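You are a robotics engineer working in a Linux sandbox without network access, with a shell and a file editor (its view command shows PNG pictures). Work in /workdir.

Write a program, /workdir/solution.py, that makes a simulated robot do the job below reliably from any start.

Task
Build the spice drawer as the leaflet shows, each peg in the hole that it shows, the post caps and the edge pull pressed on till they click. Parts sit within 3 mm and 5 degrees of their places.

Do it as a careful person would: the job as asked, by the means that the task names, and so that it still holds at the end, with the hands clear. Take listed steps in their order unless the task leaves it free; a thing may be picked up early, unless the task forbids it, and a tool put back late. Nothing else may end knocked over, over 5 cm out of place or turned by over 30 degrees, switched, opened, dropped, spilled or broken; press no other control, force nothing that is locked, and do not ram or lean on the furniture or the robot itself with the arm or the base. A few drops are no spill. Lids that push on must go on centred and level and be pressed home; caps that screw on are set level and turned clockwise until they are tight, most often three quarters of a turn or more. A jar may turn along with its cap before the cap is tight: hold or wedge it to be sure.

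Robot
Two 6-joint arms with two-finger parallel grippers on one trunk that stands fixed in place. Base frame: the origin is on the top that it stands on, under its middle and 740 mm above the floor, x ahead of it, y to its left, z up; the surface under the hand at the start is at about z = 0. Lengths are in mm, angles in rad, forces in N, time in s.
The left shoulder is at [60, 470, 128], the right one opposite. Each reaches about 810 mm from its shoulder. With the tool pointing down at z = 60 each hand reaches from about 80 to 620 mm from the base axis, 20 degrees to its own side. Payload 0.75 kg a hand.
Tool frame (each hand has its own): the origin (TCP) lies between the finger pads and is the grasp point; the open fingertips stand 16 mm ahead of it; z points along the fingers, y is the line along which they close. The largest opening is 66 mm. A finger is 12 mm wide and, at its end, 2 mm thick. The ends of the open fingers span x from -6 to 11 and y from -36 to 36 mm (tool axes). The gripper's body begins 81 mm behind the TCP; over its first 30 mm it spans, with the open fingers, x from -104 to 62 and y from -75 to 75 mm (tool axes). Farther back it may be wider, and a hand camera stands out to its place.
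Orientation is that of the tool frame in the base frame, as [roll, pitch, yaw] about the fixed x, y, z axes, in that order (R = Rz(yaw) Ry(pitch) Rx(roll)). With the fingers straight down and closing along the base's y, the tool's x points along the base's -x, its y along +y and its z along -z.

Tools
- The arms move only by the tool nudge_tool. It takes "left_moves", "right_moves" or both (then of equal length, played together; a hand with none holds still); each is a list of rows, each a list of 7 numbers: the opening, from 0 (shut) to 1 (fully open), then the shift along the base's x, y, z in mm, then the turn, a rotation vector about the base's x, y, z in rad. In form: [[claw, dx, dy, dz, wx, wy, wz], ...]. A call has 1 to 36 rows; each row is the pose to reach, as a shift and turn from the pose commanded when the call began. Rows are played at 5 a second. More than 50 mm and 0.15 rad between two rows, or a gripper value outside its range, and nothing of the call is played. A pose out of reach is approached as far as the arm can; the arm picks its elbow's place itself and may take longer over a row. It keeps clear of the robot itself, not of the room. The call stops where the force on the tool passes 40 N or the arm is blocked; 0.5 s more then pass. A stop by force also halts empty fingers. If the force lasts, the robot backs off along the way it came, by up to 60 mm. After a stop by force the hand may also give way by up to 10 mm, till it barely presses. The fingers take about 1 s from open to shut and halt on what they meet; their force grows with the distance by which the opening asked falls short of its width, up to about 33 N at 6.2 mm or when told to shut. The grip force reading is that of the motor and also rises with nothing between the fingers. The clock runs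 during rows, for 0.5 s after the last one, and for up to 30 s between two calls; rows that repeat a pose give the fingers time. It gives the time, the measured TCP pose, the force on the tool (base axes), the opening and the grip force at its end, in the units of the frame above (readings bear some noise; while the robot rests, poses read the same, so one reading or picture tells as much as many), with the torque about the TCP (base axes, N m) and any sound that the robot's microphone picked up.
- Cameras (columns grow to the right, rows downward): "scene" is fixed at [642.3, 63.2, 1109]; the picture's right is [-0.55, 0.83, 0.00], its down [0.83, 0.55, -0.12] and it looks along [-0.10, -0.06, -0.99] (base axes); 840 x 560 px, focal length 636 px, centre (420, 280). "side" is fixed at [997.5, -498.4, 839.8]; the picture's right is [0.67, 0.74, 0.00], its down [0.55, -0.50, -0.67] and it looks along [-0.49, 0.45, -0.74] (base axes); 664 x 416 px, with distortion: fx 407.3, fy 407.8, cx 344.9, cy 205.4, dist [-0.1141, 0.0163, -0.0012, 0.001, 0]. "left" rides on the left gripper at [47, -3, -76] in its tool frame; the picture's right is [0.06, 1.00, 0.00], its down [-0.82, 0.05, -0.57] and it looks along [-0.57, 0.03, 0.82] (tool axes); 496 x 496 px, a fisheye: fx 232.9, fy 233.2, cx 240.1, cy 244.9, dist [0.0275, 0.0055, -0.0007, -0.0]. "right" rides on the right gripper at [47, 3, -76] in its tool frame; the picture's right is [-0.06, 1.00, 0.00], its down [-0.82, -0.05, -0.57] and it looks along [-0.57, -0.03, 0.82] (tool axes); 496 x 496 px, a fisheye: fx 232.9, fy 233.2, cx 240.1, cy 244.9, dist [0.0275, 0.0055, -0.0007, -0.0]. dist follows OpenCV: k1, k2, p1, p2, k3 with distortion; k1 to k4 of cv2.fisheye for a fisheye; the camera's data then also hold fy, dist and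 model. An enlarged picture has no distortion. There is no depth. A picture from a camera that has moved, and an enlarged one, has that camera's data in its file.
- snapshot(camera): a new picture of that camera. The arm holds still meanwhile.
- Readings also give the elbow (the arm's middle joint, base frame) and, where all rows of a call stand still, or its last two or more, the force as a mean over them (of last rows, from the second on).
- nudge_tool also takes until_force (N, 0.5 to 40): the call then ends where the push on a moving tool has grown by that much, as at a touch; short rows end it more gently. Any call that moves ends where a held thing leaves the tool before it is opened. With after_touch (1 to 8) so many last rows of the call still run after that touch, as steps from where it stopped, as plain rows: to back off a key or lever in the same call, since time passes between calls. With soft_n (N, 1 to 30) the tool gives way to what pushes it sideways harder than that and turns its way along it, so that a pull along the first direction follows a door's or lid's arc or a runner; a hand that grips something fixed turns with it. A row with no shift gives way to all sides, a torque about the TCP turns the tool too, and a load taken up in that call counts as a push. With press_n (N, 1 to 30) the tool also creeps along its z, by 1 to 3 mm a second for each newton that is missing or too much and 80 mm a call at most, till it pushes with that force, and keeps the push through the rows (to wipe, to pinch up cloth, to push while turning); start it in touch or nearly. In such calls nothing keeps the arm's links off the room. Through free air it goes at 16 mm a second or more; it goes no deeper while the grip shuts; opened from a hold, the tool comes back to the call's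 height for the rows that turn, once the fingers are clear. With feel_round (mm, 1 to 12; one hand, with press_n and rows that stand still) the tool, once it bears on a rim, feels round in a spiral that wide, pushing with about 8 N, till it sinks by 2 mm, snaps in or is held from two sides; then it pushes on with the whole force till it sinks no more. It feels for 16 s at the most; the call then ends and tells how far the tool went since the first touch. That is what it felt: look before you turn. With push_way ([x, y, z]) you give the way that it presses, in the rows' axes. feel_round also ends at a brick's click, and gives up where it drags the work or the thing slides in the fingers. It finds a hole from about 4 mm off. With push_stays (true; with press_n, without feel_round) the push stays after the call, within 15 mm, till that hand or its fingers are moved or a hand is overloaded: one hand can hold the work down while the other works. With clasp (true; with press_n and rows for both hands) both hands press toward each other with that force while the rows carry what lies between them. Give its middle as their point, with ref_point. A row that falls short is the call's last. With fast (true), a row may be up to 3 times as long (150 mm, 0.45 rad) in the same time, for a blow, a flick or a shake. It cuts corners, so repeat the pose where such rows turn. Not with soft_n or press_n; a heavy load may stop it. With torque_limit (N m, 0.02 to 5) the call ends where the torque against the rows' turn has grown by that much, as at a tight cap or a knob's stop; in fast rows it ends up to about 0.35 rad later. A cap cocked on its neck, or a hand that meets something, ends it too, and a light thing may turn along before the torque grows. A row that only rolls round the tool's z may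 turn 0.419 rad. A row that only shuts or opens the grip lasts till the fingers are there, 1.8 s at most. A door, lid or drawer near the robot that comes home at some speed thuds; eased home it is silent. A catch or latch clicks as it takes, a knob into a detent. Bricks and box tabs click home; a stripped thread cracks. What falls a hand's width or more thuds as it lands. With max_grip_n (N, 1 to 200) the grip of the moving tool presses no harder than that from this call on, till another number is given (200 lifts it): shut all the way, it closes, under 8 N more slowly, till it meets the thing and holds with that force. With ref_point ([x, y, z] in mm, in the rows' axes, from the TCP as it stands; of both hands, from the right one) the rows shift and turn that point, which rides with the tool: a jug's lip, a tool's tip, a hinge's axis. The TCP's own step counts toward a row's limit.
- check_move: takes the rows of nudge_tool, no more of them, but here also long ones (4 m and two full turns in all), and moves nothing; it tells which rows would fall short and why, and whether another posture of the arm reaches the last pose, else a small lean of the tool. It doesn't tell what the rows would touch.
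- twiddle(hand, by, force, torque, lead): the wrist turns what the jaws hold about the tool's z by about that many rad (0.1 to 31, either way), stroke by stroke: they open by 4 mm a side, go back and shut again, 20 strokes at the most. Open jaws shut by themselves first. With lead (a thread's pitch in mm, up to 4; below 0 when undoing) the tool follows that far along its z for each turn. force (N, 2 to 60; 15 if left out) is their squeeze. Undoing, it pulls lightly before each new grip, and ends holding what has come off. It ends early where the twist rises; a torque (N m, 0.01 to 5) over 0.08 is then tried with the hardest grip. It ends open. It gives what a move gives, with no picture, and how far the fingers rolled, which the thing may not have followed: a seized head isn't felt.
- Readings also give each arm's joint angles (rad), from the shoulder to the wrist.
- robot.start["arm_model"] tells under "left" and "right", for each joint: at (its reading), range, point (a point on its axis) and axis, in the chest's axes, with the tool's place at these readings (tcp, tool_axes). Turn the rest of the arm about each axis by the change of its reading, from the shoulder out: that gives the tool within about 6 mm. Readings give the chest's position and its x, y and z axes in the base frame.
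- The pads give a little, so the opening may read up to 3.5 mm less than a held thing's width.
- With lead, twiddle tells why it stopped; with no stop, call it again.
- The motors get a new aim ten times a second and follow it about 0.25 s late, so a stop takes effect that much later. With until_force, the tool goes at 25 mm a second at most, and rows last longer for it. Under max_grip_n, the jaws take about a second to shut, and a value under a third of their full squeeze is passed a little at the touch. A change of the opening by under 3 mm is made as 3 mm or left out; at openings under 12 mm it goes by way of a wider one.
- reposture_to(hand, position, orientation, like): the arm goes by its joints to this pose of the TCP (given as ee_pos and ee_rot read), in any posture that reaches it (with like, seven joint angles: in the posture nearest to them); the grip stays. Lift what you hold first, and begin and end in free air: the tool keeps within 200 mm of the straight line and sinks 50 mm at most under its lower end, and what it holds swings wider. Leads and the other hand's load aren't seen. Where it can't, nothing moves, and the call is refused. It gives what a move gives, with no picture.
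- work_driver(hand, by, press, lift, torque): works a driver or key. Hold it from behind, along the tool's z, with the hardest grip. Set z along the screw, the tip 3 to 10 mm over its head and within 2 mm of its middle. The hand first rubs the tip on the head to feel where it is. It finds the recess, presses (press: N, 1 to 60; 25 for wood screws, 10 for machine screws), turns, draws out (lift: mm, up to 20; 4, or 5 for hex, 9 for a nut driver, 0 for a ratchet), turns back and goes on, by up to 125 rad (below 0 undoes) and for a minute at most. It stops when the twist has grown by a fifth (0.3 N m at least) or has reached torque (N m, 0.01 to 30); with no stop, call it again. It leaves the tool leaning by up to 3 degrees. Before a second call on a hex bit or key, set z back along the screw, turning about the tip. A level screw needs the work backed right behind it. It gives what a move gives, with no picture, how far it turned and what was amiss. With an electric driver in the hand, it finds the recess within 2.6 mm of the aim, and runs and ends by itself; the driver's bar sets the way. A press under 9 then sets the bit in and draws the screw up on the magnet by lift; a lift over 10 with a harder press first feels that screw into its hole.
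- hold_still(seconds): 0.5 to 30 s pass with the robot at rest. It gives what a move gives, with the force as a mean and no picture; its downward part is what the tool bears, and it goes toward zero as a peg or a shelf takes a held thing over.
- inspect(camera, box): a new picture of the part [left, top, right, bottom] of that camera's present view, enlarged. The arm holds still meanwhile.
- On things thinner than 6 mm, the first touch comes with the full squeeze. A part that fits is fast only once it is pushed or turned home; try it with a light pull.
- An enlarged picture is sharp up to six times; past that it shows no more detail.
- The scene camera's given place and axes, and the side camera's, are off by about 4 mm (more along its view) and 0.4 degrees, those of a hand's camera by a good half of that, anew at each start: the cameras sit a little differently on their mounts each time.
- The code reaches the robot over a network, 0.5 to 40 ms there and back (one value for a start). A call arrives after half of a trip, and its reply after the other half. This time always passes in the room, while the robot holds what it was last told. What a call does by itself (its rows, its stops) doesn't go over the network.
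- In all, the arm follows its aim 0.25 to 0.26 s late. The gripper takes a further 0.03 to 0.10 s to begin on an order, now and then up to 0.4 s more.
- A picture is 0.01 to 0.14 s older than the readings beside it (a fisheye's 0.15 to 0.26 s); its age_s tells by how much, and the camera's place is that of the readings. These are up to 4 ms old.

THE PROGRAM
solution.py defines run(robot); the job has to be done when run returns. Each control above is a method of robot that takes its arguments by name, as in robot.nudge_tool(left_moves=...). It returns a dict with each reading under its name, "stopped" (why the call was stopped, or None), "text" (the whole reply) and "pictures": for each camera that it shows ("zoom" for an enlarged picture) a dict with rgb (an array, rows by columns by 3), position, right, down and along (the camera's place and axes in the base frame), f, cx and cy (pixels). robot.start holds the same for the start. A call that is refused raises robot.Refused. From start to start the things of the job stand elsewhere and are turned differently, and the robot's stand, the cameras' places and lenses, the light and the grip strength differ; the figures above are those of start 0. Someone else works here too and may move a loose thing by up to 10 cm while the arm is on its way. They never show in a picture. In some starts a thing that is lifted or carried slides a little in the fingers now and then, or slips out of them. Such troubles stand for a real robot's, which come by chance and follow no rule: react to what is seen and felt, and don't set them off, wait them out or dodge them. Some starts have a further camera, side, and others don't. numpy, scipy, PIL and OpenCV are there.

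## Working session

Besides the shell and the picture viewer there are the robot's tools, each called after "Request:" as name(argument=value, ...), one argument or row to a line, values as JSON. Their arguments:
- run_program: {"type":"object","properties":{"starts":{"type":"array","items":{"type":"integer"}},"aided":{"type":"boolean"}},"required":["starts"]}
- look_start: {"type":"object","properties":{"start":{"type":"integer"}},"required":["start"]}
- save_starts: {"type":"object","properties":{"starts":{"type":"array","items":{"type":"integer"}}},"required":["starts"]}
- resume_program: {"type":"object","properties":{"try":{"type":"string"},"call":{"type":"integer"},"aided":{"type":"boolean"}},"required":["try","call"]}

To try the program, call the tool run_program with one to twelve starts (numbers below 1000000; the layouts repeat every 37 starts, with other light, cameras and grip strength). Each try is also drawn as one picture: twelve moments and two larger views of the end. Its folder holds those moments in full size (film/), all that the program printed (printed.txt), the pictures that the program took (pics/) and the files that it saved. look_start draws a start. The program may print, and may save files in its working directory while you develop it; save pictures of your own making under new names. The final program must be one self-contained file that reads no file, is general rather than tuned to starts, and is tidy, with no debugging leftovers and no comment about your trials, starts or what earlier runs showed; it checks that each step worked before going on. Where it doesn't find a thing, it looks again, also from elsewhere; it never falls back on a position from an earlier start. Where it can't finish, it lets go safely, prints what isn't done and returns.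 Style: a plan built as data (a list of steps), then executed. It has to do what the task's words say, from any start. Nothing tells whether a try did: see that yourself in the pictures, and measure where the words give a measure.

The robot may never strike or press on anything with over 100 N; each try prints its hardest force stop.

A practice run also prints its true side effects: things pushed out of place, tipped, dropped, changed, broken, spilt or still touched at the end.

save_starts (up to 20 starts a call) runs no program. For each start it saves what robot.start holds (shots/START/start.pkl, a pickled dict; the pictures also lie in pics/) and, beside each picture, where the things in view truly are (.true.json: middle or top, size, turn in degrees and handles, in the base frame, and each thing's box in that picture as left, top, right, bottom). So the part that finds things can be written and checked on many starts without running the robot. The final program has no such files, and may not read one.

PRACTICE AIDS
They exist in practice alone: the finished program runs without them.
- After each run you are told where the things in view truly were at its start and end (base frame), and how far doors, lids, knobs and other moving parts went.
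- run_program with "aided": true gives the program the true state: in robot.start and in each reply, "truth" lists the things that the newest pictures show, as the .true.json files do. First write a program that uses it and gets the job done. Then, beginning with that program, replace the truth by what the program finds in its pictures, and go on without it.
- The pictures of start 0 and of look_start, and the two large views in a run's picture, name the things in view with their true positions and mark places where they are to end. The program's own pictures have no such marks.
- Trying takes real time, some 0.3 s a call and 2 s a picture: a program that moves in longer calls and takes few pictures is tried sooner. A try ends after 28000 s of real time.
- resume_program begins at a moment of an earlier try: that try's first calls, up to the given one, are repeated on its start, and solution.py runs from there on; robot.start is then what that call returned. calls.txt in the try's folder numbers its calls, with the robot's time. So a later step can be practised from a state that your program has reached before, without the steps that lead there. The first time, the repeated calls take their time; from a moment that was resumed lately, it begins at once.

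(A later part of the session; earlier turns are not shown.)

```bash
cd /workdir && sed -n 95,155p src/shapes.py; cat src/find.py src/kinds.py
```

```text
            inside |= (np.hypot(P[:, 0], P[:, 1]) < r) & (P[:, 2] > z0) & (P[:, 2] < z1)
        return inside

    def _box_edges(self, roundings):
        """For each edge of each box: its points that stand out, the normals of its two faces, and its radius."""
        E = np.eye(3)
        for (corners, radius), k, a, b in itertools.product(zip(self.boxes, roundings), range(3), (0, 1), (0, 1)):
            i, j = (k + 1) % 3, (k + 2) % 3
            count = max(1, int((corners[1, k] - corners[0, k]) / self.spacing))
            t = corners[0, k] + (np.arange(count) + 0.5) / count * (corners[1, k] - corners[0, k])
            P = t[:, None] * E[k] + corners[a, i] * E[i] + corners[b, j] * E[j]
            filled = sum(self.contains(P + 0.02 * (s * E[i] + u * E[j])).astype(int) for s in (-1, 1) for u in (-1, 1))
            yield P[filled == 1], (2 * a - 1) * E[i], (2 * b - 1) * E[j], radius

    def edges(self, eye):
        """The edges, and the rods' outlines, as seen from eye."""
        facing = np.einsum("nkj,nj->nk", self.faces, eye - self.points)
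        mix = np.where((facing > 0).all(1, keepdims=True), 1.0, np.abs(facing[:, ::-1]) + 1e-9)
        inset = self.rounding * np.einsum("nk,nkj->nj", mix / norm(mix)[:, None] - 1, self.faces)
        P, D = [self.points], [self.directions]
        for r, z0, z1 in self.rods:
            z = np.arange(max(z0, self.floor) + 0.5, z1, self.spacing)
            spread = np.arccos(min(1.0, r / max(np.hypot(eye[0], eye[1]), 1e-6)))
            for a in np.arctan2(eye[1], eye[0]) + np.array([-spread, spread]):
                P.append(np.c_[r * np.cos(a) + 0 * z, r * np.sin(a) + 0 * z, z])
                D.append(np.tile(UP, (len(z), 1)))
        P, D = np.vstack(P), np.vstack(D)
        return Edges(P, D, np.full(len(P), self.spacing), np.vstack([inset, np.zeros((len(P) - len(inset), 3))]))

    def hides(self, eye, P):
        """Which points the shape hides from eye; a box with the eye inside it hides nothing."""
        d = P - eye
        d[np.abs(d) < 1e-9] = 1e-9
        hidden = np.zeros(len(P), bool)

        def crosses(boxes, d):
            a, b = (boxes[None, :, 0] + 0.03 - eye) / d[:, None], (boxes[None, :, 1] - 0.03 - eye) / d[:, None]
            return (np.maximum(np.minimum(a, b).max(2), 0) < np.minimum(np.maximum(a, b).min(2), 1)).any(1)

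        near = crosses(self.bounds[None], d)
        d = d[near]
        if len(d):
            hit = crosses(self.boxes[((eye < self.boxes[:, 0]) | (eye > self.boxes[:, 1])).any(1)], d)
            for r, z0, z1 in self.rods:
                a, b = (d[:, :2] ** 2).sum(1), d[:, :2] @ eye[:2]
                root = np.sqrt(np.maximum(b * b - a * (eye[:2] @ eye[:2] - (r - 0.05) ** 2), 0))
                s, u = (z0 + 0.03 - eye[2]) / d[:, 2], (z1 - 0.03 - eye[2]) / d[:, 2]
                hit |= np.maximum((-b - root) / a, np.maximum(np.minimum(s, u), 0)) < np.minimum((-b + root) / a, np.minimum(np.maximum(s, u), 1))
            hidden[near] = hit
        return hidden


class Group:
    """Shapes that move as one, each at its pose in the group's frame."""

    def __init__(self, members):
        self.members = [(shape, T, inv(T)) for shape, T in members]
        self.hulls = [apply(T, hull) for shape, T in members for hull in shape.hulls]
        self.corners = np.vstack(self.hulls)
        self.middle = (self.corners.min(0) + self.corners.max(0)) / 2



# ---------------------------------------------------------------- finding things in a whole picture

def likeness(tint, colour):
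    """How much each pixel, with its tint taken against that of the drawer bottom, looks like a colour."""
    red, blue, light = tint[..., 0], tint[..., 1], tint[..., 2]
    shade = np.minimum(light, 0)
    if colour == "green":
        return ramp(-red, 0.3, 0.5)
    if colour == "oak":
        return ramp(red + 0.09 * shade, 0.02, 0.07) * ramp(light, -1.3, -0.9)
    if colour in ("yellow", "brass"):
        return ramp(0.13 * shade - blue, *((0.08, 0.16) if colour == "yellow" else (0.25, 0.4)))
    plain = ramp(blue - red, 0.15, 0.3) * ramp(red, -0.4, -0.3)
    return plain if colour == "black" else plain * ramp(light, -1.3, -0.9)


def wood_tint(view, camera, board):
    P = [(x, y, 0) for x in range(-90, 91, 10) for y in range(-110, 111, 10)]
    uv = view.project(apply(inv(camera) @ board, P))
    return np.median(sample(view.tint, uv[view.inside(uv)]), 0)


def paint(canvas, view, camera, shape, T, origin=(0, 0), value=1):
    for hull in shape.hulls:
        X = apply(inv(camera) @ T, hull)
        if X[:, 2].min() > 1:
            uv = np.clip(view.project(X) - origin, -2e4, 2e4)
            cv2.fillConvexPoly(canvas, np.round(cv2.convexHull(uv.astype(np.float32)) * 16).astype(np.int32), value, shift=4)
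    return canvas


def without_long_patches(view, camera, like, most):
    """Leaves out the patches that reach farther than most across the table, such as tape on the floor."""
    _, patches, boxes, _ = cv2.connectedComponentsWithStats((like > 0.3).astype(np.uint8))
    long = [norm(view.on_level(camera, b[:2], 0) - view.on_level(camera, b[:2] + b[2:4], 0)) > most for b in boxes]
    return like * ~np.array(long)[patches]


def spot(view, camera, like, shape, stances, keep=6, step=110.0, level=lambda place: 0.0):
    """The poses, best first, at which the shape's silhouette covers what looks like it and its surroundings don't."""
    margin = max(view.width, view.height)
    like = np.pad(like.astype(np.float32) - 0.3, margin)
    found, back = [], inv(camera)
    for seed in [np.array([x, y, 0.0]) for x in np.arange(150, 760, step) for y in np.arange(-605, 610, step)]:
        X = apply(back, seed + apply(stances[0], shape.middle) * UP)
        if X[2] < 40 or not view.inside(view.project(X), -20):
            continue
        scale = view.f / np.linalg.norm(X)
        reach, rim = int(0.65 * step * scale) + 2, int(4 * scale) + 2
        for stance in stances:
            T = shifted(stance, seed - apply(stance, shape.middle) * [1, 1, 0])
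            uv = view.project(apply(back @ T, shape.corners))
            low, high = np.floor(uv.min(0)).astype(int) - rim - 1, np.ceil(uv.max(0)).astype(int) + rim + 2
            a, b = low - reach + margin, high + reach + margin
            if a.min() < 0 or b[0] > like.shape[1] or b[1] > like.shape[0]:
                continue
            window = like[a[1]:b[1], a[0]:b[0]]
            inner = paint(np.zeros((high - low)[::-1], np.uint8), view, camera, shape, T, low)
            if (window > 0.2).sum() < 0.25 * inner.sum():
                continue
            outer = cv2.dilate(inner, np.ones((2 * rim + 1,) * 2, np.uint8)) - inner
            match = cv2.matchTemplate(window, (inner / max(inner.sum(), 1) - outer / max(outer.sum(), 1)).astype(np.float32), cv2.TM_CCORR)
            _, score, _, peak = cv2.minMaxLoc(match)
            middle = apply(T, shape.middle)
            pixel = view.project(apply(back, middle)) + peak - reach
            floor = level(view.on_level(camera, pixel, middle[2]))
            found.append((score, shifted(T, view.on_level(camera, pixel, middle[2] + floor) - middle)))
    chosen = []
    for score, T in sorted(found, key=lambda f: -f[0]):
        if all(np.abs(apply(T, shape.corners) - apply(other, shape.corners)).max() > 25 for _, other in chosen):
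            chosen.append((score, T))
            if len(chosen) == keep:
                break
    return chosen


def turned(rests, degrees):
    return [rot_z(a * DEG) @ rest for rest in rests for a in degrees]


def spot_board(view, camera):
    """The rough pose of the drawer bottom, from its pattern of holes."""
    xs, ys = np.arange(50, 900, 2.0), np.arange(-600, 600, 2.0)
    plan, seen = plan_view(view, camera, SAME, xs, ys, BOARD_TOP)
    grey = np.log(plan.sum(2, dtype=np.float32) + 60)
    darker = cv2.morphologyEx(grey, cv2.MORPH_BLACKHAT, cv2.getStructuringElement(cv2.MORPH_ELLIPSE, (11, 11)))
    spots = np.clip(cv2.GaussianBlur(darker, (0, 0), 1.0), 0, 0.35) * seen
    between = [(x + 22, y) for x, y in HOLES] + [(x, y - 17) for x, y in HOLES]
    marks = [(x, y, 1.0) for x, y in HOLES] + [(x, y, 1.5) for x, y in SOCKETS] + [(x, y, -0.6) for x, y in between]
    best, m = (-1.0, None), 90
    for yaw in np.arange(-60, 61, 1.5) * DEG:
        score = np.zeros((len(xs) - 2 * m, len(ys) - 2 * m), np.float32)
        for x, y, weight in marks:
            i, j = np.round(rot_z(yaw)[:2, :2] @ [x, y] / 2).astype(int) + m
            score += weight * spots[i:i + score.shape[0], j:j + score.shape[1]]
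        i, j = np.unravel_index(score.argmax(), score.shape)
        if score[i, j] > best[0]:
            best = score[i, j], at(xs[i + m], ys[j + m], BOARD_TOP, yaw / DEG)
    return best[1]


def read_drawing(view, camera, leaflet):
    """The holes in which the leaflet's view from above shows pegs, or None if it can't be made out."""
    step, scale = 0.3, 0.264
    sheet = leaflet @ rot_y(np.pi / 2)
    downs, acrosses = np.arange(-120, 20, step), np.arange(40, 220, step)
    flat = np.log(plan_view(view, camera, sheet, downs, acrosses)[0].astype(np.float32) + 4)
    light = cv2.blur(flat.mean(2), (13, 13))
    offsets = np.round(np.array(SOCKETS) * scale / step).astype(int)
    m = np.abs(offsets).max() + 10
    darkest = np.max([light[m + i:i - m, m + j:j - m] for i, j in offsets], 0)
    middle = np.array(np.unravel_index(darkest.argmin(), darkest.shape)) + m
    caps = []
    for i, j in middle + offsets:
        near = cv2.blur(flat.mean(2), (19, 19))[i - 9:i + 10, j - 9:j + 10]
        caps.append(np.array(np.unravel_index(near.argmin(), near.shape)) + [i - 9, j - 9])
    warp = cv2.getPerspectiveTransform(np.float32(SOCKETS), np.float32(caps))
    cells = cv2.perspectiveTransform(np.float32([HOLES]), warp)[0]
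    green = sample(cv2.GaussianBlur(flat[..., 1] - flat[..., 0], (0, 0), 2.5), cells[:, ::-1])
    order = np.argsort(-green)
    if green[order[3]] - green[order[4]] < 0.15:
        return None
    return [HOLES[i] for i in sorted(order[:4])]


# ---------------------------------------------------------------- the hand and the ways to hold each kind of part

FINGER_SLICES = (0, 5, 11, 18, 28, 42, 62, 97)
HAND_BODY = [box(-20, 33, -75, 75, -112, -81), box(36, 64, -18, 18, -100, -74), box(-104, -60, -25, 25, -145, -85),
             box(-30, 35, -40, 40, -225, -112)]
LINKS = [Shape(boxes, spacing=1e3) for boxes in ([square(22, 170, 300), box(-30, 80, -52, 52, 270, 330)],
                                                 [box(-25, 25, -50, 50, -25, 55), box(-20, 20, -27, 27, 55, 200)], [box(-25, 25, -40, 40, -110, 22)])]
HAND_CAMERA = np.array([47.0, 0.0, -76.0])
PAD = np.array([(x, 0, z) for x in np.arange(-3, 8, 2.5) for z in np.arange(-5, 16, 2.5)])
PAD_MIDDLE = at(2, 0, 6)
OPEN_FINGERS = Lines([line for s in (-1, 1) for line in [((8, s * 36.6, 15), (14.7, s * 46.2, -14)), ((-4.4, s * 34.3, 14), (-11.8, s * 34.3, -30)),
                                                         ((-3, s * 34.1, 16), (5, s * 32.5, 16))]])


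def finger_boxes(opening, closing=None):
    """The two tapering fingers in the tool's frame; with closing, all the room that they sweep as they shut to that width."""
    inner = (opening if closing is None else closing) / 2
    return [box(-4.2 - 0.168 * far, 7.6 + 0.24 * far, s * inner, s * (opening / 2 + min(2.5 + 0.33 * far, 26)), 16 - far, 16 - near)
            for s in (-1, 1) for near, far in zip(FINGER_SLICES, FINGER_SLICES[1:])]


def hand_blocks(opening, closing=None, margin=4.0):
    return Blocks.joined([Blocks.of(finger_boxes(opening, closing)), Blocks.of(HAND_BODY, margin)])


def link_poses(shoulder, q):
    _, upper, elbow, fore, _, _ = arm_frames(shoulder, q)
    return upper @ rot_y(-ELBOW_SET), elbow, fore


def link_blocks(shoulder, q):
    return Blocks.joined([shape.blocks.at(T) for shape, T in zip(LINKS, link_poses(shoulder, q))])


@dataclass
class Faces:
    """Two opposite faces to grip: the middle plane (x and z of frame), its outline, and where on it the pads may lie."""
    frame: np.ndarray
    width: float
    outline: tuple
    xs: tuple
    zs: tuple
    least_cover: float = 0.55
    cost: float = 0.0
    margin: float = 4.0


class Kind:
    """A kind of thing: its shape and colour, the turns that leave it the same, its grips, the noses that go in first,
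    and the ways it can rest on a top."""

    def __init__(self, name, shape, colour=None, faces=(), turns=1, lever=40.0, noses=((0, 0, -15),), rests=(SAME,), margin=0.0):
        self.name, self.shape, self.colour, self.faces, self.lever, self.margin = name, shape, colour, faces, lever, margin
        self.rests = [shifted(R, -UP * apply(R, shape.corners)[:, 2].min()) for R in rests]
        self.long = np.ptp(shape.corners, axis=0).max() > 100
        self.turns, self.noses = rot_z(np.arange(turns) * 2 * np.pi / turns), np.array(noses, float)
        self._grips = None

    def blindness(self):
        """A cost for each grip with which the hand's camera can't see past the fingers to any of the noses."""
        back = inv(self.grips[0])
        rays = self.noses @ back[:, :3, :3].transpose(0, 2, 1) + back[:, None, :3, 3] - HAND_CAMERA
        angle = np.arctan2(-rays[..., 0], rays[..., 2]) / DEG
        return 2 * (ramp(angle, 15, 27) + ramp(angle, -12, -24)).min(1)

    @property
    def grips(self):
        """Tool poses in the part's frame, with the width of each grip and a cost for its weakness."""
        if self._grips is None:
            self._grips = [np.concatenate(column) for column in zip(*map(self._grips_on, self.faces))]
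        return self._grips

    def shun(self, G):
        """Makes the grips that are like one that failed cost more."""
        grips, _, cost = self.grips
        D = inv(self.turns @ G)[:, None] @ grips
        cost += 1.5 * np.exp(-(norm(D[..., :3, 3]) / 20) ** 2 - (4 - np.einsum("...ii", D)) / 0.3 ** 2).max(0)

    def _grips_on(self, faces):
        x, z, angle, roll = (a.ravel() for a in np.meshgrid(faces.xs, faces.zs, np.arange(-180, 180, 7.5) * DEG, (0, np.pi)))
        G = pose(np.c_[x, 0 * x, z]) @ rot_y(angle) @ rot_z(roll) @ inv(PAD_MIDDLE)
        P = G[:, None, :3, 3] + PAD @ G[:, :3, :3].transpose(0, 2, 1)
        x0, x1, z0, z1 = faces.outline
        cover = ((P[..., 0] > x0) & (P[..., 0] < x1) & (P[..., 2] > z0) & (P[..., 2] < z1)).mean(1)
        G, cover = faces.frame @ G[cover >= faces.least_cover], cover[cover >= faces.least_cover]
        hand = hand_blocks(faces.width + 20, faces.width + 1.6)
        hand.half = hand.half + np.multiply(faces.margin, (1, 0, 1))
        free = hand.at(G).clearance(self.shape.blocks, 1.0) > 0
        off_centre = norm((G @ PAD_MIDDLE)[:, :3, 3] - self.shape.middle)
        return G[free], np.full(free.sum(), faces.width), (faces.cost + 2 * (1 - cover) ** 2 + (off_centre / self.lever) ** 2)[free]


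def panel_kind(name, shape, colour, turns=1, lever=60.0):
    """A panel is held by its faces; one that lies flat, by a pair of ribs or, if it is low enough, by its edges."""
    length, half, height = shape.boxes[0, 1]
    xs = np.arange(-8 * ((length - 14) // 8), length - 13, 8)
    faces = [Faces(SAME, 2 * half, (-length, length, 0, height), xs[(np.abs(xs) < 50) | (xs % 16 == 0)], (height - 20, height - 13, height - 7, 12))]
    for x in [b[1, 0] + 3.5 for b in shape.boxes if b[1, 2] == RIB_HEIGHT][::2]:
        faces.append(Faces(at(x, half + 2.5) @ QUARTER, 15, (-2.5, 2.5, 0, RIB_HEIGHT), (8.5, 9.5), (27, 35, 43), 0.1, 1.0, 0.5))
    if height < 56:
        faces.append(Faces(at(0, 0, height / 2) @ LYING, height, (-length, length, -3, 3), (-24, 0, 24), (-9, 9), 0.1, 2.0, 0.5))
    return Kind(name, shape, colour, faces, turns, lever, [(-length, 0, 0), (length, 0, 0)], (SAME, LYING, inv(LYING)))


QUARTER, LYING, UPSIDE_DOWN = rot_z(np.pi / 2), rot_x(np.pi / 2), rot_x(np.pi)
PEG_KIND = Kind("peg", PEG, "green", [Faces(SAME, 18, (-9, 9, 0, 55), [0], range(10, 51, 8), 0.7),
                                      Faces(SAME, 18, (-9, 9, 0, 55), (-5, 5), (26, 42), 0.55, 1.5)], turns=24, rests=(SAME, LYING))
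POST_KIND = Kind("post", POST, "grey", [Faces(F, 22, (-11, 11, 0, 80), *where) for F in (SAME, QUARTER)
                                        for where in [([0], range(12, 73, 10), 0.8), ((-4, 4), (42, 62), 0.6, 1.5)]],
                 lever=50.0, rests=LYING @ rot_z(np.arange(4) * np.pi / 2))
CAP_KIND = Kind("cap", CAP, "black", [Faces(SAME, 28.5, (-14, 14, -8, 4), range(-9, 10, 3), (-2, 3, 5.5), 0.25),
                                      Faces(SAME, 28.5, (-14, 14, -8, 4), (-14, -12, 12, 14), (-2, 1), 0.33, 1.0)],
                turns=4, lever=12.0, noses=[(0, 0, -25)], rests=(SAME, UPSIDE_DOWN, LYING))
PULL_KIND = Kind("edge pull", PULL, "brass", [Faces(at(9.1, 0) @ QUARTER, 40.6, (-40, 40, -6, 2.6), range(-32, 33, 8), (0, 2, 4), 0.25)],
                 noses=[(0, -40, -15), (0, 40, -15)], rests=(SAME, UPSIDE_DOWN))
FRONT_KIND = panel_kind("oak front panel", FRONT, "oak", lever=40.0)
BACK_KIND = panel_kind("back panel", BACK, "grey")
RIBBED_KIND = panel_kind("ribbed side panel", RIBBED, "grey")
PLAIN_KIND = panel_kind("plain side panel", PLAIN, "grey", turns=2)
LONG_KIND = panel_kind("long divider", LONG, "yellow")
SHORT_KIND = panel_kind("short divider", SHORT, "yellow", turns=2)
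RIBBED_KINDS = (FRONT_KIND, BACK_KIND, RIBBED_KIND, LONG_KIND)
BOTTOM_KIND, TRAY_KIND, RACK_KIND = Kind("drawer bottom", BOTTOM), Kind("tray", TRAY), Kind("rack", RACK)
LEAFLET_KIND = Kind("leaflet", LEAFLET, "grey", margin=8.0)
```

```bash
cd /workdir && cat src/plan.py src/arm.py
```

```text
# ---------------------------------------------------------------- choosing grips and hand-overs

PICK_SPREAD, PASS_SPREAD, RELEASE_SPREAD = 20.0, 17.0, 9.0
STAND_OFF, LIFT, HAND_OVER_COST = 45.0, 32.0, 2.5


@dataclass
class Grips:
    """Grips of one hand on a part: tool poses in the part's frame, widths and costs."""
    arm: object
    G: np.ndarray
    width: np.ndarray
    cost: np.ndarray

    def __getitem__(self, some):
        return Grips(self.arm, self.G[some], self.width[some], self.cost[some])

    def sample(self, count):
        """The best few and an even spread of the others that can be used."""
        order = np.argsort(self.cost)[:np.isfinite(self.cost).sum()]
        return self[order[np.unique((np.linspace(0, 1, count) ** 1.5 * (len(order) - 1)).astype(int))] if len(order) else order]


@dataclass
class Route:
    """The grips by which a part travels, and its poses where one hand passes it to the next."""
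    cost: float
    grips: list
    meetings: list


def reach_cost(arm, tools, rise):
    """The worst awkwardness at a grip, backed off from it, and lifted with the part."""
    return np.max([awkwardness(arm.posture(T)) for T in (tools, tools @ at(0, 0, -STAND_OFF), shifted(tools, UP * rise))], 0)


def tightness(tools, widths, spread, obstacles):
    """A cost for how near the hand comes to the obstacles on its way to a grip; infinite if it touches."""
    room = np.full(len(tools), 8.0)
    for width, back in itertools.product(np.unique(widths), (0, 0.4, 1)):
        some = (widths == width) & (room > 1)
        if some.any():
            hand = hand_blocks(min(66, width + spread), width).at(tools[some] @ at(0, 0, -back * STAND_OFF))
            room[some] = np.minimum(room[some], hand.clearance(obstacles, 8.0))
    return np.where(room > 1, 1.5 * ramp(room, 8, 1) ** 2, np.inf)


def access_cost(arm, tools, width, rise, spread, obstacles):
    """What it costs a hand to work at each of the tool poses."""
    cost, width = np.full(tools.shape[:-2], np.inf), np.broadcast_to(width, tools.shape[:-2])
    some = tools[..., 2, 2] < 0.1
    cost[some] = reach_cost(arm, tools[some], rise)
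    some = np.isfinite(cost)
    cost[some] += tightness(tools[some], width[some], spread, obstacles)
    some = np.isfinite(cost)
    cost[some] += 2 / np.maximum(ramp(link_blocks(arm.shoulder, arm.posture(tools[some])).clearance(obstacles, 20.0), 4, 20), 1e-9) - 2
    return np.where(cost < 50, cost, np.inf)


def grips_at(arm, kind, T, rise, spread, obstacles, extra=0.0):
    """All of a hand's grips on a part at T: one row for each turn that leaves the part the same."""
    G, width, weakness = kind.grips
    G = kind.turns[:, None] @ G
    return Grips(arm, G, np.broadcast_to(width, G.shape[:2]), access_cost(arm, T @ G, width, rise, spread, obstacles) + weakness + extra)


def meeting_tools(arm):
    """Poses over the middle of the table at which a hand can comfortably hold a part out."""
    grid = np.meshgrid((370, 430, 490), (-70, 0, 70), (200, 250), np.arange(-135, 16, 15) * DEG * arm.side,
                       np.arange(0, 1.7, 0.2), np.arange(-150, 151, 30) * DEG)
    x, y, z, heading, pitch, roll = (a.ravel() for a in grid)
    tools = tool_pose(np.c_[x, y, z], heading, pitch) @ rot_z(roll)
    cost = reach_cost(arm, tools, 0) + (z - 200) / 500
    return tools[cost < 1.2], cost[cost < 1.2]


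def fitting_pairs(givers, takers, count):
    """For the cheapest givers' grips, the best of the takers' that can hold the part at the same time: a cost and two indices."""
    depths, radii = np.array([12, 2, -15, -45, -95, -150]), np.array([5, 7, 9, 14, 25, 35])
    spines = [g.G[:, None, :3, 3] + depths[:, None] * g.G[:, None, :3, 2] for g in (givers, takers)]
    cost = givers.cost[:, None] + takers.cost
    for i, j in itertools.product(range(len(depths)), repeat=2):
        cost[norm(spines[0][:, None, i] - spines[1][:, j]) < radii[i] + radii[j]] = np.inf
    giving, taking = (hand_blocks(g.width.max() + spread, g.width.min(), 3.0) for g, spread in ((givers, RELEASE_SPREAD), (takers, PASS_SPREAD)))
    best, partner = np.full(len(cost), np.inf), np.zeros(len(cost), int)
    for _ in range(40):
        cost[cost >= np.minimum(best[:, None], np.sort(best)[:count][-1])] = np.inf
        a, b = np.unravel_index(np.argsort(cost, None)[:min(800, np.isfinite(cost).sum())], cost.shape)
        if not len(a):
            break
        between = inv(givers.G[a]) @ takers.G[b]
        room = taking.at(between).clearance(giving)
        some = room > 2.5
        for T in (between @ at(0, 0, -30), at(0, 0, 30) @ between):
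            room[some] = np.minimum(room[some], taking.at(T[some]).clearance(giving))
        for i, j, total in zip(a, b, np.where(room > 2.5, cost[a, b] + 2 * ramp(room, 10, 2.5) ** 2, np.inf)):
            if total < best[i]:
                best[i], partner[i] = total, j
        cost[a, b] = np.inf
    return [(best[i], i, partner[i]) for i in np.argsort(best)[:count] if np.isfinite(best[i])]


def hand_overs(kind, givers, tails, obstacles, count=30):
    """Routes that begin with one of the givers' grips and go on, by a hand-over, with one of the tails."""
    if not len(givers.G) or not tails:
        return []
    takers = Grips(givers.arm.other, *map(np.array, zip(*[(r.grips[0].G, r.grips[0].width, r.cost) for r in tails])))
    tools, ease = meeting_tools(givers.arm)
    routes = []
    for cost, i, j in fitting_pairs(givers, takers, count):
        parts = tools @ inv(givers.G[i])
        total = ease + reach_cost(takers.arm, parts @ takers.G[j], 0)
        best = np.argsort(total)[:60:4]
        sides = [Blocks.joined([hand_blocks(g.width + PASS_SPREAD).at(parts[best] @ g.G @ at(0, 0, -back)) for back in (0, STAND_OFF)]
                               + [link_blocks(g.arm.shoulder, g.arm.posture(parts[best] @ g.G))]) for g in (givers[i], takers[j])]
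        room = Blocks.joined(sides + [kind.shape.blocks.at(parts[best])]).clearance(obstacles, 25.0)
        best = best[(room >= 25) & np.isfinite(total[best])]
        if len(best):
            routes.append(Route(cost + total[best[0]] + HAND_OVER_COST, [givers[i]] + tails[j].grips, [parts[best[0]]] + tails[j].meetings))
    return routes


def best_route(kind, direct, givers, ends, obstacles, most=3):
    """The cheapest of the direct routes and those with hand-overs from the givers' grips to each arm's ends (as grips_at gives them)."""
    routes, tails, turns = [Route(np.inf, [], [])] + direct, {}, kind.turns[::max(1, len(kind.turns) // 8)]
    for arm in ends:
        last = Grips(arm, *kind.grips[:2], ends[arm].cost.min(0)).sample(220)
        tails[arm] = [Route(cost, [Grips(arm, T @ G, width, cost)], []) for T in turns for G, width, cost in zip(last.G, last.width, last.cost)]
    for more in reversed(range(most)):
        for grips in givers:
            least = grips.cost.min(initial=np.inf) + min([r.cost for r in tails[grips.arm.other]], default=np.inf) + HAND_OVER_COST
            if least < min(r.cost for r in routes):
                routes += hand_overs(kind, grips, tails[grips.arm.other], obstacles)
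        if not more or np.isfinite(min(r.cost for r in routes)):
            break
        tails = {arm: hand_overs(kind, Grips(arm, *kind.grips).sample(120), tails[arm.other], obstacles, 120) for arm in ends}
    return min(routes, key=lambda r: r.cost)


def route_from_rest(kind, T, ends, obstacles, most):
    """The cheapest route for a part that rests at T."""
    direct, givers = [], []
    for arm in ends:
        starts = grips_at(arm, kind, T, LIFT, PICK_SPREAD, obstacles)
        first = starts[starts.cost.argmin(0), np.arange(starts.cost.shape[1])]
        total = first.cost + ends[arm].cost.min(0)
        direct.append(Route(total.min(), [first[total.argmin()]], []))
        givers.append(first.sample(220))
    return best_route(kind, direct, givers, ends, obstacles, most)


# ---------------------------------------------------------------- the arms

class Trouble(Exception):
    """A move or a check that didn't come out as it should."""


class Snag(Trouble):
    """A part that is still in the hand hasn't gone into its place."""


class NoWay(Trouble):
    """No arm can bring a part to its place as things stand."""


class Link:
    """The robot's controls, with the latest readings."""

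    def __init__(self, robot):
        self.robot, self.now, self.clicks = robot, dict(robot.start), 0
        self.lenses = {camera: View(camera, picture) for camera, picture in robot.start["pictures"].items()}

    def call(self, name, **arguments):
        try:
            reply = getattr(self.robot, name)(**arguments)
        except self.robot.Refused as refusal:
            raise Trouble(f"{name} was refused: {refusal}") from None
        self.now.update(reply)
        self.clicks += sum(line.startswith("heard") and ("snap" in line or "click" in line) for line in reply["text"].splitlines())
        called(name, arguments, reply)  #dev
        return reply

    def picture(self, camera):
        return View(camera, self.call("snapshot", camera=camera)["pictures"][camera])

    def close_up(self, camera, T, points, most=6.0):
        """An enlarged picture of the points, from the camera at T."""
        frame = self.lenses[camera].box_round(T, points, most)
        return View(camera, self.call("inspect", camera=camera, box=[int(round(b)) for b in frame])["pictures"]["zoom"])


class Arm:
    """One arm. Poses given to it are true ones: it learns how its readings err, and allows for its joints' sag and friction."""

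    ERROR_SPREAD = np.r_[np.array([1.5, 1.0, 1.0, 3, 3, 4]) * DEG, 10, 10, 3, 0.4, 0.4, 0.6, np.full(3, 0.25 * DEG)]
    # In mrad: a joint's sag and friction, as a constant and for each metre of the hand's lever about it.
    SAG = np.array([[0, -6.6, 0, 0, 0, 0], [0, 55.6, 31.1, 132, 95, 0]])
    FRICTION = np.array([[5.2, 0, 7.8, 1.5, 1.4, 4.2], [0, 26.5, 0, 0, 0, 0]])
    STIFFNESS = np.array([43.0, 265.0, 227.0, 78.0, 37.0, 10.0]) * 1e3

    def __init__(self, link, hand):
        self.link, self.hand, self.side, self.base, self.other = link, hand, SIDE[hand], SHOULDER[hand], None
        self.mount = inv(self.read_pose()) @ link.lenses[hand].T
        self.error, self.sightings, self.bias = np.zeros(15), [], SAME
        self.aim, self.meant, self.aim_known = self.read_joints(), self.read_joints(), False
        self.trim, self.lead, self.push, self.claw = np.zeros(6), np.zeros(6), np.zeros(6), 1.0
        self.load, self.load_width, self.grasp = None, 0.0, SAME

    def reading(self, name):
        return self.link.now[f"{self.hand}_{name}"]

    def read_pose(self):
        return pose(self.reading("ee_pos"), Rotation.from_euler("xyz", self.reading("ee_rot")).as_matrix())

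    def read_joints(self):
        return joints(self.base, self.read_pose())

    @property
    def width(self):
        return self.reading("width")

    @property
    def holds(self):
        return self.width > self.load_width - 4

    def modelled(self, read, error):
        return forward(self.base + error[6:9], read + error[:6])

    @property
    def shoulder(self):
        return self.base + self.error[6:9]

    def posture(self, T):
        """The true joint angles with the tool at T."""
        return joints(self.shoulder, T)

    @property
    def T(self):
        """Where the tool truly is."""
        return self.bias @ self.modelled(self.read_joints(), self.error)

    @property
    def camera_in_tool(self):
        return self.mount @ small_pose(self.error[9:])

    @property
    def camera(self):
        return self.T @ self.camera_in_tool

    @property
    def shapes(self):
        """The hand and the links, each with its pose."""
        hand = Shape(finger_boxes(self.width + 1) + HAND_BODY, spacing=1e3)
        return [(hand, self.T), *zip(LINKS, link_poses(self.shoulder, self.read_joints() + self.error[:6]))]

    def joints_for(self, T):
        """What the joints read with the tool truly at T."""
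        return self.posture(inv(self.bias) @ T) - self.error[:6]

    def learn(self, camera, spread):
        """Takes in where the camera was seen to be, and fits the errors of the readings anew."""
        floor = np.diag(np.r_[0.5, 0.5, 0.5, np.full(3, 0.12 * DEG)] ** 2)
        self.sightings.append((self.read_joints(), inv(camera), np.linalg.cholesky(np.linalg.inv(spread + floor)).T))
        read, back, weight = (np.array(column) for column in zip(*self.sightings))

        def misses(error):
            D = back @ self.modelled(read, error) @ self.mount @ small_pose(error[9:])
            return np.einsum("nij,nj->ni", weight, np.c_[D[:, :3, 3], turn_vector(D[:, :3, :3])])

        for _ in range(2):
            r = misses(self.error)
            J = np.stack([(misses(self.error + d) - r) * 1e3 for d in np.diag(self.ERROR_SPREAD * 1e-3)], -1)
            w = 1 / (1 + (r ** 2).sum(1) / 20) if len(r) > 4 else np.ones(len(r))
            H = np.einsum("n,nij,nik->jk", w, J, J) + np.eye(15)
            g = np.einsum("n,nij,ni->j", w, J, r) + self.error / self.ERROR_SPREAD
            self.error = self.error - np.linalg.solve(H, g) * self.ERROR_SPREAD

    def correct(self, camera):
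        """Makes up, for moves nearby, what is left between the model and where the camera was seen to be."""
        self.bias = squared_up(camera @ inv(self.modelled(self.read_joints(), self.error) @ self.camera_in_tool))

    def levers(self, q, force, point):
        """The torque in each joint of a force at a point of the tool."""
        return np.r_[force, np.cross(forward(self.base, q)[:3, :3] @ point, force)] @ jacobian(q)

    def slack(self, q):
        """How far weight pulls each joint past its aim, and how far friction lets it stand off from there."""
        lever = self.levers(q, -UP, (0, 0, -130)) / 1000
        sag = (self.SAG[0] + self.SAG[1] * lever) / 1000 + self.trim
        if self.load:
            shape = self.load.kind.shape
            sag += self.levers(q, -UP * shape.weight, apply(self.load.local, shape.middle)) / self.STIFFNESS
        return sag, (self.FRICTION[0] + self.FRICTION[1] * np.abs(lever)) / 1000

    def rows(self, aims):
        start, poses = forward(self.base, self.aim), forward(self.base, np.array(aims))
        return np.c_[np.full(len(poses), self.claw), poses[:, :3, 3] - start[:3, 3], turn_vector(poses[:, :3, :3] @ start[:3, :3].T)].tolist()

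    def lose_aim(self):
        """After a stop the robot takes the place where the arm stands for its aim."""
        self.aim, self.push, self.aim_known = self.read_joints(), np.zeros(6), False
        self.stand()

    def renew_aim(self):
        """In free air, gives the arm an aim that is known again."""
        if not self.aim_known:
            aim = self.read_joints() - self.slack(self.read_joints())[0]
            T = forward(self.base, aim)
            self.link.call("reposture_to", hand=self.hand, position=T[:3, 3].tolist(),
                           orientation=Rotation.from_matrix(T[:3, :3]).as_euler("xyz").tolist())
            self.aim, self.aim_known = aim, True
            self.stand()

    def play(self, aims):
        return play(self.link, {self: aims})

    def aims_along(self, path, forces=(0, 0, 0), point=(0, 0, 0)):
        """Aims that lead each joint along the path by as much as friction holds it back, with a point of the tool pushing, eased in."""
        aims, before = [], self.push
        for i, (q, force) in enumerate(zip(path, np.broadcast_to(forces, (len(path), 3)))):
            sag, friction = self.slack(q)
            self.push = before + (self.levers(q, force, point) / self.STIFFNESS - before) * min(1, (i + 1) / min(4, len(path)))
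            self.lead = np.clip(self.lead + 4 * (q - self.meant), -friction, friction)
            self.meant = q
            aims.append(np.clip(q + self.lead + self.push - sag, JOINT_LOW, JOINT_HIGH))
        return aims

    def line(self, poses, speed):
        """Joint angles, a row apart, along straight lines from where the arm is meant to be through the poses."""
        way = [self.bias @ self.modelled(self.meant, self.error)]
        for goal in poses:
            start = way[-1]
            distance, angle = gap(start, goal)
            count = int(max(1, np.ceil(distance / speed), np.ceil(angle / min(0.12, speed / 150))))
            way += [blend(start, goal, (i + 1) / count) for i in range(count)]
        return self.joints_for(np.array(way[1:]))

    def glide(self, path):
        """Follows joint angles through free air, and trims the sag by where the arm comes to rest."""
        aims = self.aims_along(path)
        if not self.play(aims + aims[-1:]):
            raise Trouble(f"the {self.hand} arm met something")
        miss = self.read_joints() - self.meant
        missed(self, miss)  #dev
        if norm((jacobian(self.meant) @ miss)[:3]) > 18:
            self.lose_aim()
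            raise Trouble(f"the {self.hand} arm fell short")
        self.trim = 0.9 * self.trim + 0.2 * np.clip(miss, -0.01, 0.01)
        self.stand()

    def stand(self):
        """Takes the place where the arm stands for the one that is meant."""
        self.meant = self.read_joints()
        sag, friction = self.slack(self.meant)
        self.lead = np.clip(self.aim - self.push + sag - self.meant, -friction, friction)

    def go(self, *poses, speed=25.0):
        self.glide(self.line(poses, speed))

    def swing(self, *postures):
        """Goes through the joint angles, straight in joint space and easing at each."""
        path = [self.meant]
        for q in postures:
            count = int(np.abs((q - path[-1]) * [1, 1, 0.8, 0.6, 0.6, 0.6]).max() / 0.06) + 3
            path += list(path[-1] + (q - path[-1]) * (1 - np.cos(np.linspace(0, np.pi, count + 1)[1:, None])) / 2)
        self.glide(path[1:])

    def bear(self, poses, force, point, speed=3.0):
        """Goes through poses with a point of the tool pushing by a force; says whether it ran to the end."""
        path = list(self.line(poses, speed))
        return self.play(self.aims_along(path + path[-1:] * max(1, 4 - len(path)), force, point))

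    def give(self, point):
        """The matrix that tells how far a point of the tool gives to a force."""
        J = np.array([self.levers(self.meant, axis, point) for axis in np.eye(3)])
        return J / self.STIFFNESS @ J.T

    def slack_aims(self):
        """Aims that take the strain off the arm where it stands."""
        self.stand()
        self.lead = np.zeros(6)
        return self.aims_along([self.meant] * 4)

    def relax(self):
        self.play(self.slack_aims())

    def grip(self, width, rows=1):
        self.claw = min(1.0, width / 66)
        self.play([self.aim] * rows)


def play(link, aims):
    """Sends the arms' joint aims together, a row for each and more where they lie far apart; says whether all were played."""
    arms, steps = list(aims), []
    way = np.array([[arm.aim, *aims[arm]] for arm in arms]).transpose(1, 0, 2)
    for last, aim in zip(way, way[1:]):
        distance, angle = np.max([gap(forward(arm.base, a), forward(arm.base, b)) for arm, a, b in zip(arms, last, aim)], 0)
        steps += list(np.linspace(last, aim, int(max(distance / 42, angle / 0.13)) + 2)[1:])
    for first in range(0, len(steps), 36):
        batch = dict(zip(arms, np.transpose(steps[first:first + 36], (1, 0, 2))))
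        stopped = link.call("nudge_tool", **{arm.hand + "_moves": arm.rows(batch[arm]) for arm in arms})["stopped"]
        for arm in arms:
            arm.aim = batch[arm][-1]
            if stopped:
                arm.lose_aim()
        if stopped:
            return False
    return True
```

```bash
cd /workdir && cat src/cell.py
```

```text
# ---------------------------------------------------------------- the robot among its things

TABLE = Blocks.of(box(-300, 1000, -1000, 1000, -100, 0))
ROBOT_FRAME = Blocks.of([box(-80, 90, -70, 70, 0, 1200)] + [square(half, 0, top, 60, 470 * side) for side in (-1, 1) for half, top in ((112, 45), (68, 175))])
PARKED = {hand: joints(SHOULDER[hand], tool_pose((300, 500 * side, 320), 0, 0.1)) for hand, side in SIDE.items()}
STANDING, LEANING, EDGE_ON = (4, 4, 0.4, 1.0, 0.3, 3), (3, 3, 0.4, 2, 2, 3), (1, 4, 0.4, 1.0, 0.3, 3)
HELD = (4, 0.8, 4, 0.8, 4, 0.8)
CAMERA_OFF = offset_grid((3, 3), (3, 3), 0, (2.5, 0.5), (2.5, 0.5), (1, 1))
GONE, SEEN, WELL_SEEN = 0.3, 0.45, 0.7


class Thing:
    """A part or a fixture. Its pose is kept in the frame of the thing or arm that holds it."""

    def __init__(self, kind, T, holder=None):
        self.kind, self.fitted, self.score = kind, False, WELL_SEEN
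        self.put(T, holder)

    def put(self, T, holder=None):
        self.holder, self.local = holder, squared_up(T if holder is None else inv(holder.T) @ T)

    @property
    def T(self):
        return self.local if self.holder is None else self.holder.T @ self.local

    @property
    def corners(self):
        return apply(self.T, self.kind.shape.corners)

    @property
    def pivot(self):
        """The frame in which it is apt to shift: between the pads if held, else under its middle, with z as upright as may be."""
        if isinstance(self.holder, Arm):
            return inv(self.local) @ PAD_MIDDLE @ rot_y(np.arctan2(*self.holder.T[2, [0, 2]]))
        return SAME if self.T[2, 2] > 0.9 else inv(self.T) @ pose(apply(self.T, self.kind.shape.middle))


class Cell:
    """The arms, the cameras, and what is known of the things on the table."""

    def __init__(self, robot):
        self.link = Link(robot)
        self.arms = left, right = [Arm(self.link, hand) for hand in SIDE]
        left.other, right.other = right, left
        self.scene = self.link.lenses["scene"].T
        self.things, self.board, self.home, self.wood, self.last_views = [], None, None, {}, []
        self.random = np.random.default_rng(0)

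    def add(self, kind, T, holder=None):
        self.things.append(Thing(kind, T, holder))
        return self.things[-1]

    def forget(self, part):
        part.fitted = False
        self.things.remove(part)

    @property
    def drawer(self):
        """The drawer bottom and all that is fitted to it."""
        return [t for t in self.things if t is self.board or t.fitted]

    @property
    def fixtures(self):
        return [t for t in self.things if t.kind in (BOTTOM_KIND, TRAY_KIND, RACK_KIND)]

    def on_board(self, part):
        return self.level(part.T[:3, 3]) == self.board.T[2, 3]

    def loose(self, kind):
        return [t for t in self.things if t.kind is kind and not t.fitted]

    def lacks(self, kind):
        return sum(t.kind is kind for t in self.things) < STOCK.count(kind)

    def level(self, point, inset=0.0):
        """The height of the top under a point."""
        for fixture in self.fixtures:
            low, high = fixture.kind.shape.boxes[0]
            if (np.abs(apply(inv(fixture.T), point) - (low + high) / 2) < (high - low) / 2 - inset)[:2].all():
                return fixture.T[2, 3]
        return 0.0

    # ---- keeping clear

    def obstacles(self, *but):
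        standing = [t for t in self.things if t not in but and not isinstance(t.holder, Arm)]
        return Blocks.joined([TABLE, ROBOT_FRAME] + [t.kind.shape.blocks.at(t.T, t.kind.margin) for t in standing])

    @staticmethod
    def bulk(arm, read):
        """The arm's links, hand and load with the joints at these readings."""
        tools = arm.modelled(read, arm.error)
        parts = [link_blocks(arm.shoulder, read + arm.error[:6]).at(SAME), hand_blocks(max(arm.width, 66 * arm.claw), margin=2).at(tools)]
        return Blocks.joined(parts + ([arm.load.kind.shape.blocks.at(tools @ arm.load.local)] if arm.load else []))

    def travel(self, arm, goal):
        """Takes an arm to a tool pose, or to joint readings, by a way that keeps clear of everything."""
        arm.renew_aim()
        arm.stand()
        arm.bias = SAME
        start, goal = arm.meant, goal if goal.ndim == 1 else arm.joints_for(goal)
        fixed = Blocks.joined([self.obstacles(), self.bulk(arm.other, arm.other.read_joints())])
        ends = self.bulk(arm, np.array([start, goal]))
        tight = ends.clearance(fixed, 30.0)

        def shortfall(vias):
            stops = [start, *vias, goal]
            path = np.vstack([np.linspace(a, b, int(np.abs(b - a).max() / 0.04) + 2) for a, b in zip(stops, stops[1:])])
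            if (path[:, 4] < min(0.25, start[4], goal[4])).any() or (path < JOINT_LOW).any() or (path > JOINT_HIGH).any():
                return np.inf
            away = norm(forward(arm.base, path)[:, None, :3, 3] - forward(arm.base, np.array([start, goal]))[:, :3, 3])
            wanted = np.minimum(22, (tight - 3 + 0.12 * away).min(1))
            return (wanted - self.bulk(arm, path).clearance(fixed, 22.0)).max()

        best = (np.inf, [])
        for vias in self.detours(arm, start, goal):
            best = min(best, (shortfall(vias), vias), key=lambda way: way[0])
            if best[0] <= 0:
                break
        if best[0] > 0: log('  travel', arm.hand[0], goal, 'vias', len(best[1]), 'short %.1f' % best[0], tight)  #dev
        if best[0] > 6:
            raise Trouble(f"no clear way for the {arm.hand} arm")
        arm.swing(*best[1], goal)

    def travel_near(self, arm, poses):
        """Travels to the first of the tool poses that is within reach and well clear, or else to the clearest."""
        arm.bias = SAME
        read = arm.joints_for(np.array(poses))
        room = self.bulk(arm, read).clearance(self.obstacles(), 15.0)
        self.travel(arm, read[np.argmax(room - 100 * np.isinf(awkwardness(read + arm.error[:6])) - 100 * (read[:, 2] < 0.35))])

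    def detours(self, arm, start, goal):
        """Lists of postures to pass on the way, the shortest first."""
        def raised(q, height):
            up = arm.joints_for(shifted(arm.modelled(q, arm.error), UP * height))
            return up if np.isfinite(awkwardness(up)) else q - [0, height / norm(forward(arm.base, q)[:2, 3] - arm.base[:2]), 0, 0, 0, 0]

        for first, last in sorted(itertools.product((0, 50, 100, 170), repeat=2), key=sum):
            yield [raised(q, height) for q, height in ((start, first), (goal, last)) if height]
        for _ in range(150):
            first, last = self.random.choice((0, 30, 80, 150), 2)
            middle = start + (goal - start) * self.random.uniform(0.2, 0.8, 6) + self.random.normal([0, -0.3, 0.1, 0, 0, 0], 0.25)
            yield [raised(start, first), middle, raised(goal, last)]

    def back_off(self, arm):
        """Takes a hand straight out from among things: upward, or if empty along its fingers where that is clearer."""
        arm.stand()
        ways = []
        for way in [UP] + ([] if arm.load else [-arm.T[:3, 2]]):
            poses = shifted(arm.T, np.arange(0, 125, 8)[:, None] * way)
            read = arm.joints_for(poses)
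            room = self.bulk(arm, read).clearance(self.obstacles(), 8.0)
            last = np.argmax(room - 100 * (read[:, 2] < min(0.45, read[0, 2])))
            ways.append((room[1:last + 1].min(initial=8.0), last, poses[last]))
        _, last, T = max(ways, key=lambda way: way[0])
        if last:
            arm.go(T, speed=6)

    def park(self, *arms):
        for arm in arms or self.arms:
            if np.abs(arm.read_joints() - PARKED[arm.hand]).max() > 0.1:
                self.travel(arm, PARKED[arm.hand])

    # ---- looking

    def eye(self, camera):
        return next((arm.camera for arm in self.arms if arm.hand == camera), self.scene)

    def sight(self, views, free=(), used=(), sigma=None):
        """Sets up a fit of the free things (each with its spread) and, if sigma is given, the cameras, helped by the used things;
        all else only hides. Gives the sight, and the bodies of the things and of the cameras, these by their names."""
        cameras = {view.camera: Body(None, self.eye(view.camera), sigma) for view in views}

        def body(shape, T, holder, *more):
            carrier = cameras.get(holder.hand) if isinstance(holder, Arm) else None
            return Body(shape, T if carrier is None else inv(carrier.T) @ T, *more, carrier=carrier)

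        things = {t: body(t.kind.shape, t.T, t.holder, free[t] if t in free else None, t in free or t in used, t.pivot) for t in self.things}
        robot = [body(shape, T, arm, None, False) for arm in self.arms for shape, T in arm.shapes]
        return Sight({view: cameras[view.camera] for view in views}, [*things.values(), *robot]), things | cameras

    def from_above(self, free):
        """Fits things in a close-up from the scene camera; gives their bodies, and leaves it to the caller to believe them."""
        sight, bodies = self.sight([self.link.close_up("scene", self.scene, np.vstack([t.corners for t in free]))], free)
        sight.refine((10, 6, 3, 2))
        shown('above', sight, bodies, free, self)  #dev
        return bodies

    def from_hands(self, targets, free, used, offsets=None):
        """Fits things, and the cameras if there are used things to go by, in two pictures from each of the hands: a whole one and
        a close-up of its target points. The free things are first sought at the offsets. Gives the bodies."""
        pairs = [(self.link.picture(arm.hand), self.link.close_up(arm.hand, arm.camera, points, 3.0)) for arm, points in targets.items()]
        self.last_views = [view for pair in pairs for view in pair]
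        dump(self, self.last_views, free, used, offsets)  #dev
        return self.fit_views(pairs, free, used, offsets)  #dev

    def fit_views(self, pairs, free, used, offsets):  #dev
        sight, bodies = self.sight(self.last_views, free, used, (2.5, 2.5, 2.5, 1, 1, 1) if used else None)
        biases = {bodies[arm.hand]: arm.bias for arm in self.arms if arm.hand in bodies}
        starts = [inv(biases.get(b, SAME)) @ b.T for b in sight.free]
        scenery = [b for b in sight.bodies if b.used and b.carrier is None]
        for pair in pairs if used else ():
            camera = sight.views[pair[0]]
            Sight(dict.fromkeys(pair, camera), sight.bodies).only(camera, scenery, sight.search(camera, CAMERA_OFF, pair[0], scenery))
        view, slack = (pairs[0][0], 2) if len(pairs) == 1 else (pairs[1][1], 3)
        for body in [bodies[t] for t in free if offsets is not None]:
            sight.only(body, [body], sight.search(body, offsets, view, [body], slack, keep=4))
        sight.refine((4, 2), starts)
        shown('hand ' + ' '.join(pair[0].camera[0] for pair in pairs), sight, bodies, free, self)  #dev
        for group in ([t for t in used if t not in free], [t for t in used if t is self.board]):
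            scores, counts = np.array([(bodies[t].score, bodies[t].count) for t in group]).reshape(-1, 2).T
            if counts.sum() > 80 and scores @ counts < SEEN * counts.sum():
                raise Trouble("things aren't where they were")
        return bodies

    def believe(self, bodies, things=()):
        """Takes over fitted poses: first those of the hands' cameras, then those of the things."""
        for arm in self.arms:
            if arm.hand in bodies:
                arm.correct(bodies[arm.hand].T)
        for thing in things:
            thing.put(bodies[thing].placed, thing.holder)

    def watch(self, arm, poses):
        """Takes the other hand to where it sees an arm's load from the side as that goes through the poses, and is out of its way."""
        watcher, part = arm.other, arm.load
        watcher.grip(66)
        watcher.bias = SAME
        tools = poses @ inv(part.local)
        swept = [self.bulk(arm, q) for q in arm.joints_for(np.array([arm.T, *tools, tools[-1] @ at(0, 0, -STAND_OFF)]))]
        points = part.kind.shape.points[self.random.permutation(len(part.kind.shape.points))[:60]]
        points = np.array([apply(T, points) for T in poses])
        grid = np.meshgrid(np.arange(0, 360, 15) * DEG, np.arange(30, 81, 12) * DEG, np.arange(4) * np.pi / 2, (0, 0.25), (130, 170, 220, 280, 350))
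        heading, pitch, roll, lean, distance = (a.ravel() for a in grid)
        eyes = tool_pose(points.mean((0, 1)), heading, pitch) @ rot_z(roll) @ pose(-distance[:, None] * UP)
        posts = eyes @ rot_y(lean) @ pose(-HAND_CAMERA)
        cost = awkwardness(watcher.posture(posts)) / 2 + 4 * (1 - np.abs(eyes[:, :3, 2] @ tools[0, :3, 1])) + distance / 150
        posts, cost = posts[np.isfinite(cost)], cost[np.isfinite(cost)]
        room = self.bulk(watcher, watcher.joints_for(posts)).clearance(Blocks.joined([self.obstacles(), *swept]), 40.0)
        cost += 2 * ramp(room, 40, 18) + 100 * ramp(room, 18, -20)
        posts, cost = posts[np.argsort(cost)[:80]], np.sort(cost)[:80]
        standing = [(t.kind.shape, t.T) for t in self.things if not isinstance(t.holder, Arm)]
        screens = [Group(standing + [(arm.shapes[0][0], T)]) for T in tools]
        fingers, lens = watcher.shapes[0][0], self.link.lenses[watcher.hand]
        for (i, T), (screen, P) in itertools.product(enumerate(posts), zip(screens, points)):
            camera = T @ watcher.camera_in_tool
            hidden = screen.hides(camera[:3, 3], P) | fingers.hides(HAND_CAMERA, apply(inv(T), P))
            cost[i] += 6 * (hidden | ~lens.inside(lens.project(apply(inv(camera), P)), 25)).mean() / len(poses)
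        log('  watch %.1f' % cost.min(), (posts[cost.argmin()] @ watcher.camera_in_tool)[:3, 3] - points.mean((0, 1)), 'y', tools[0, :3, 1])  #dev
        self.travel(watcher, posts[cost.argmin()])
```

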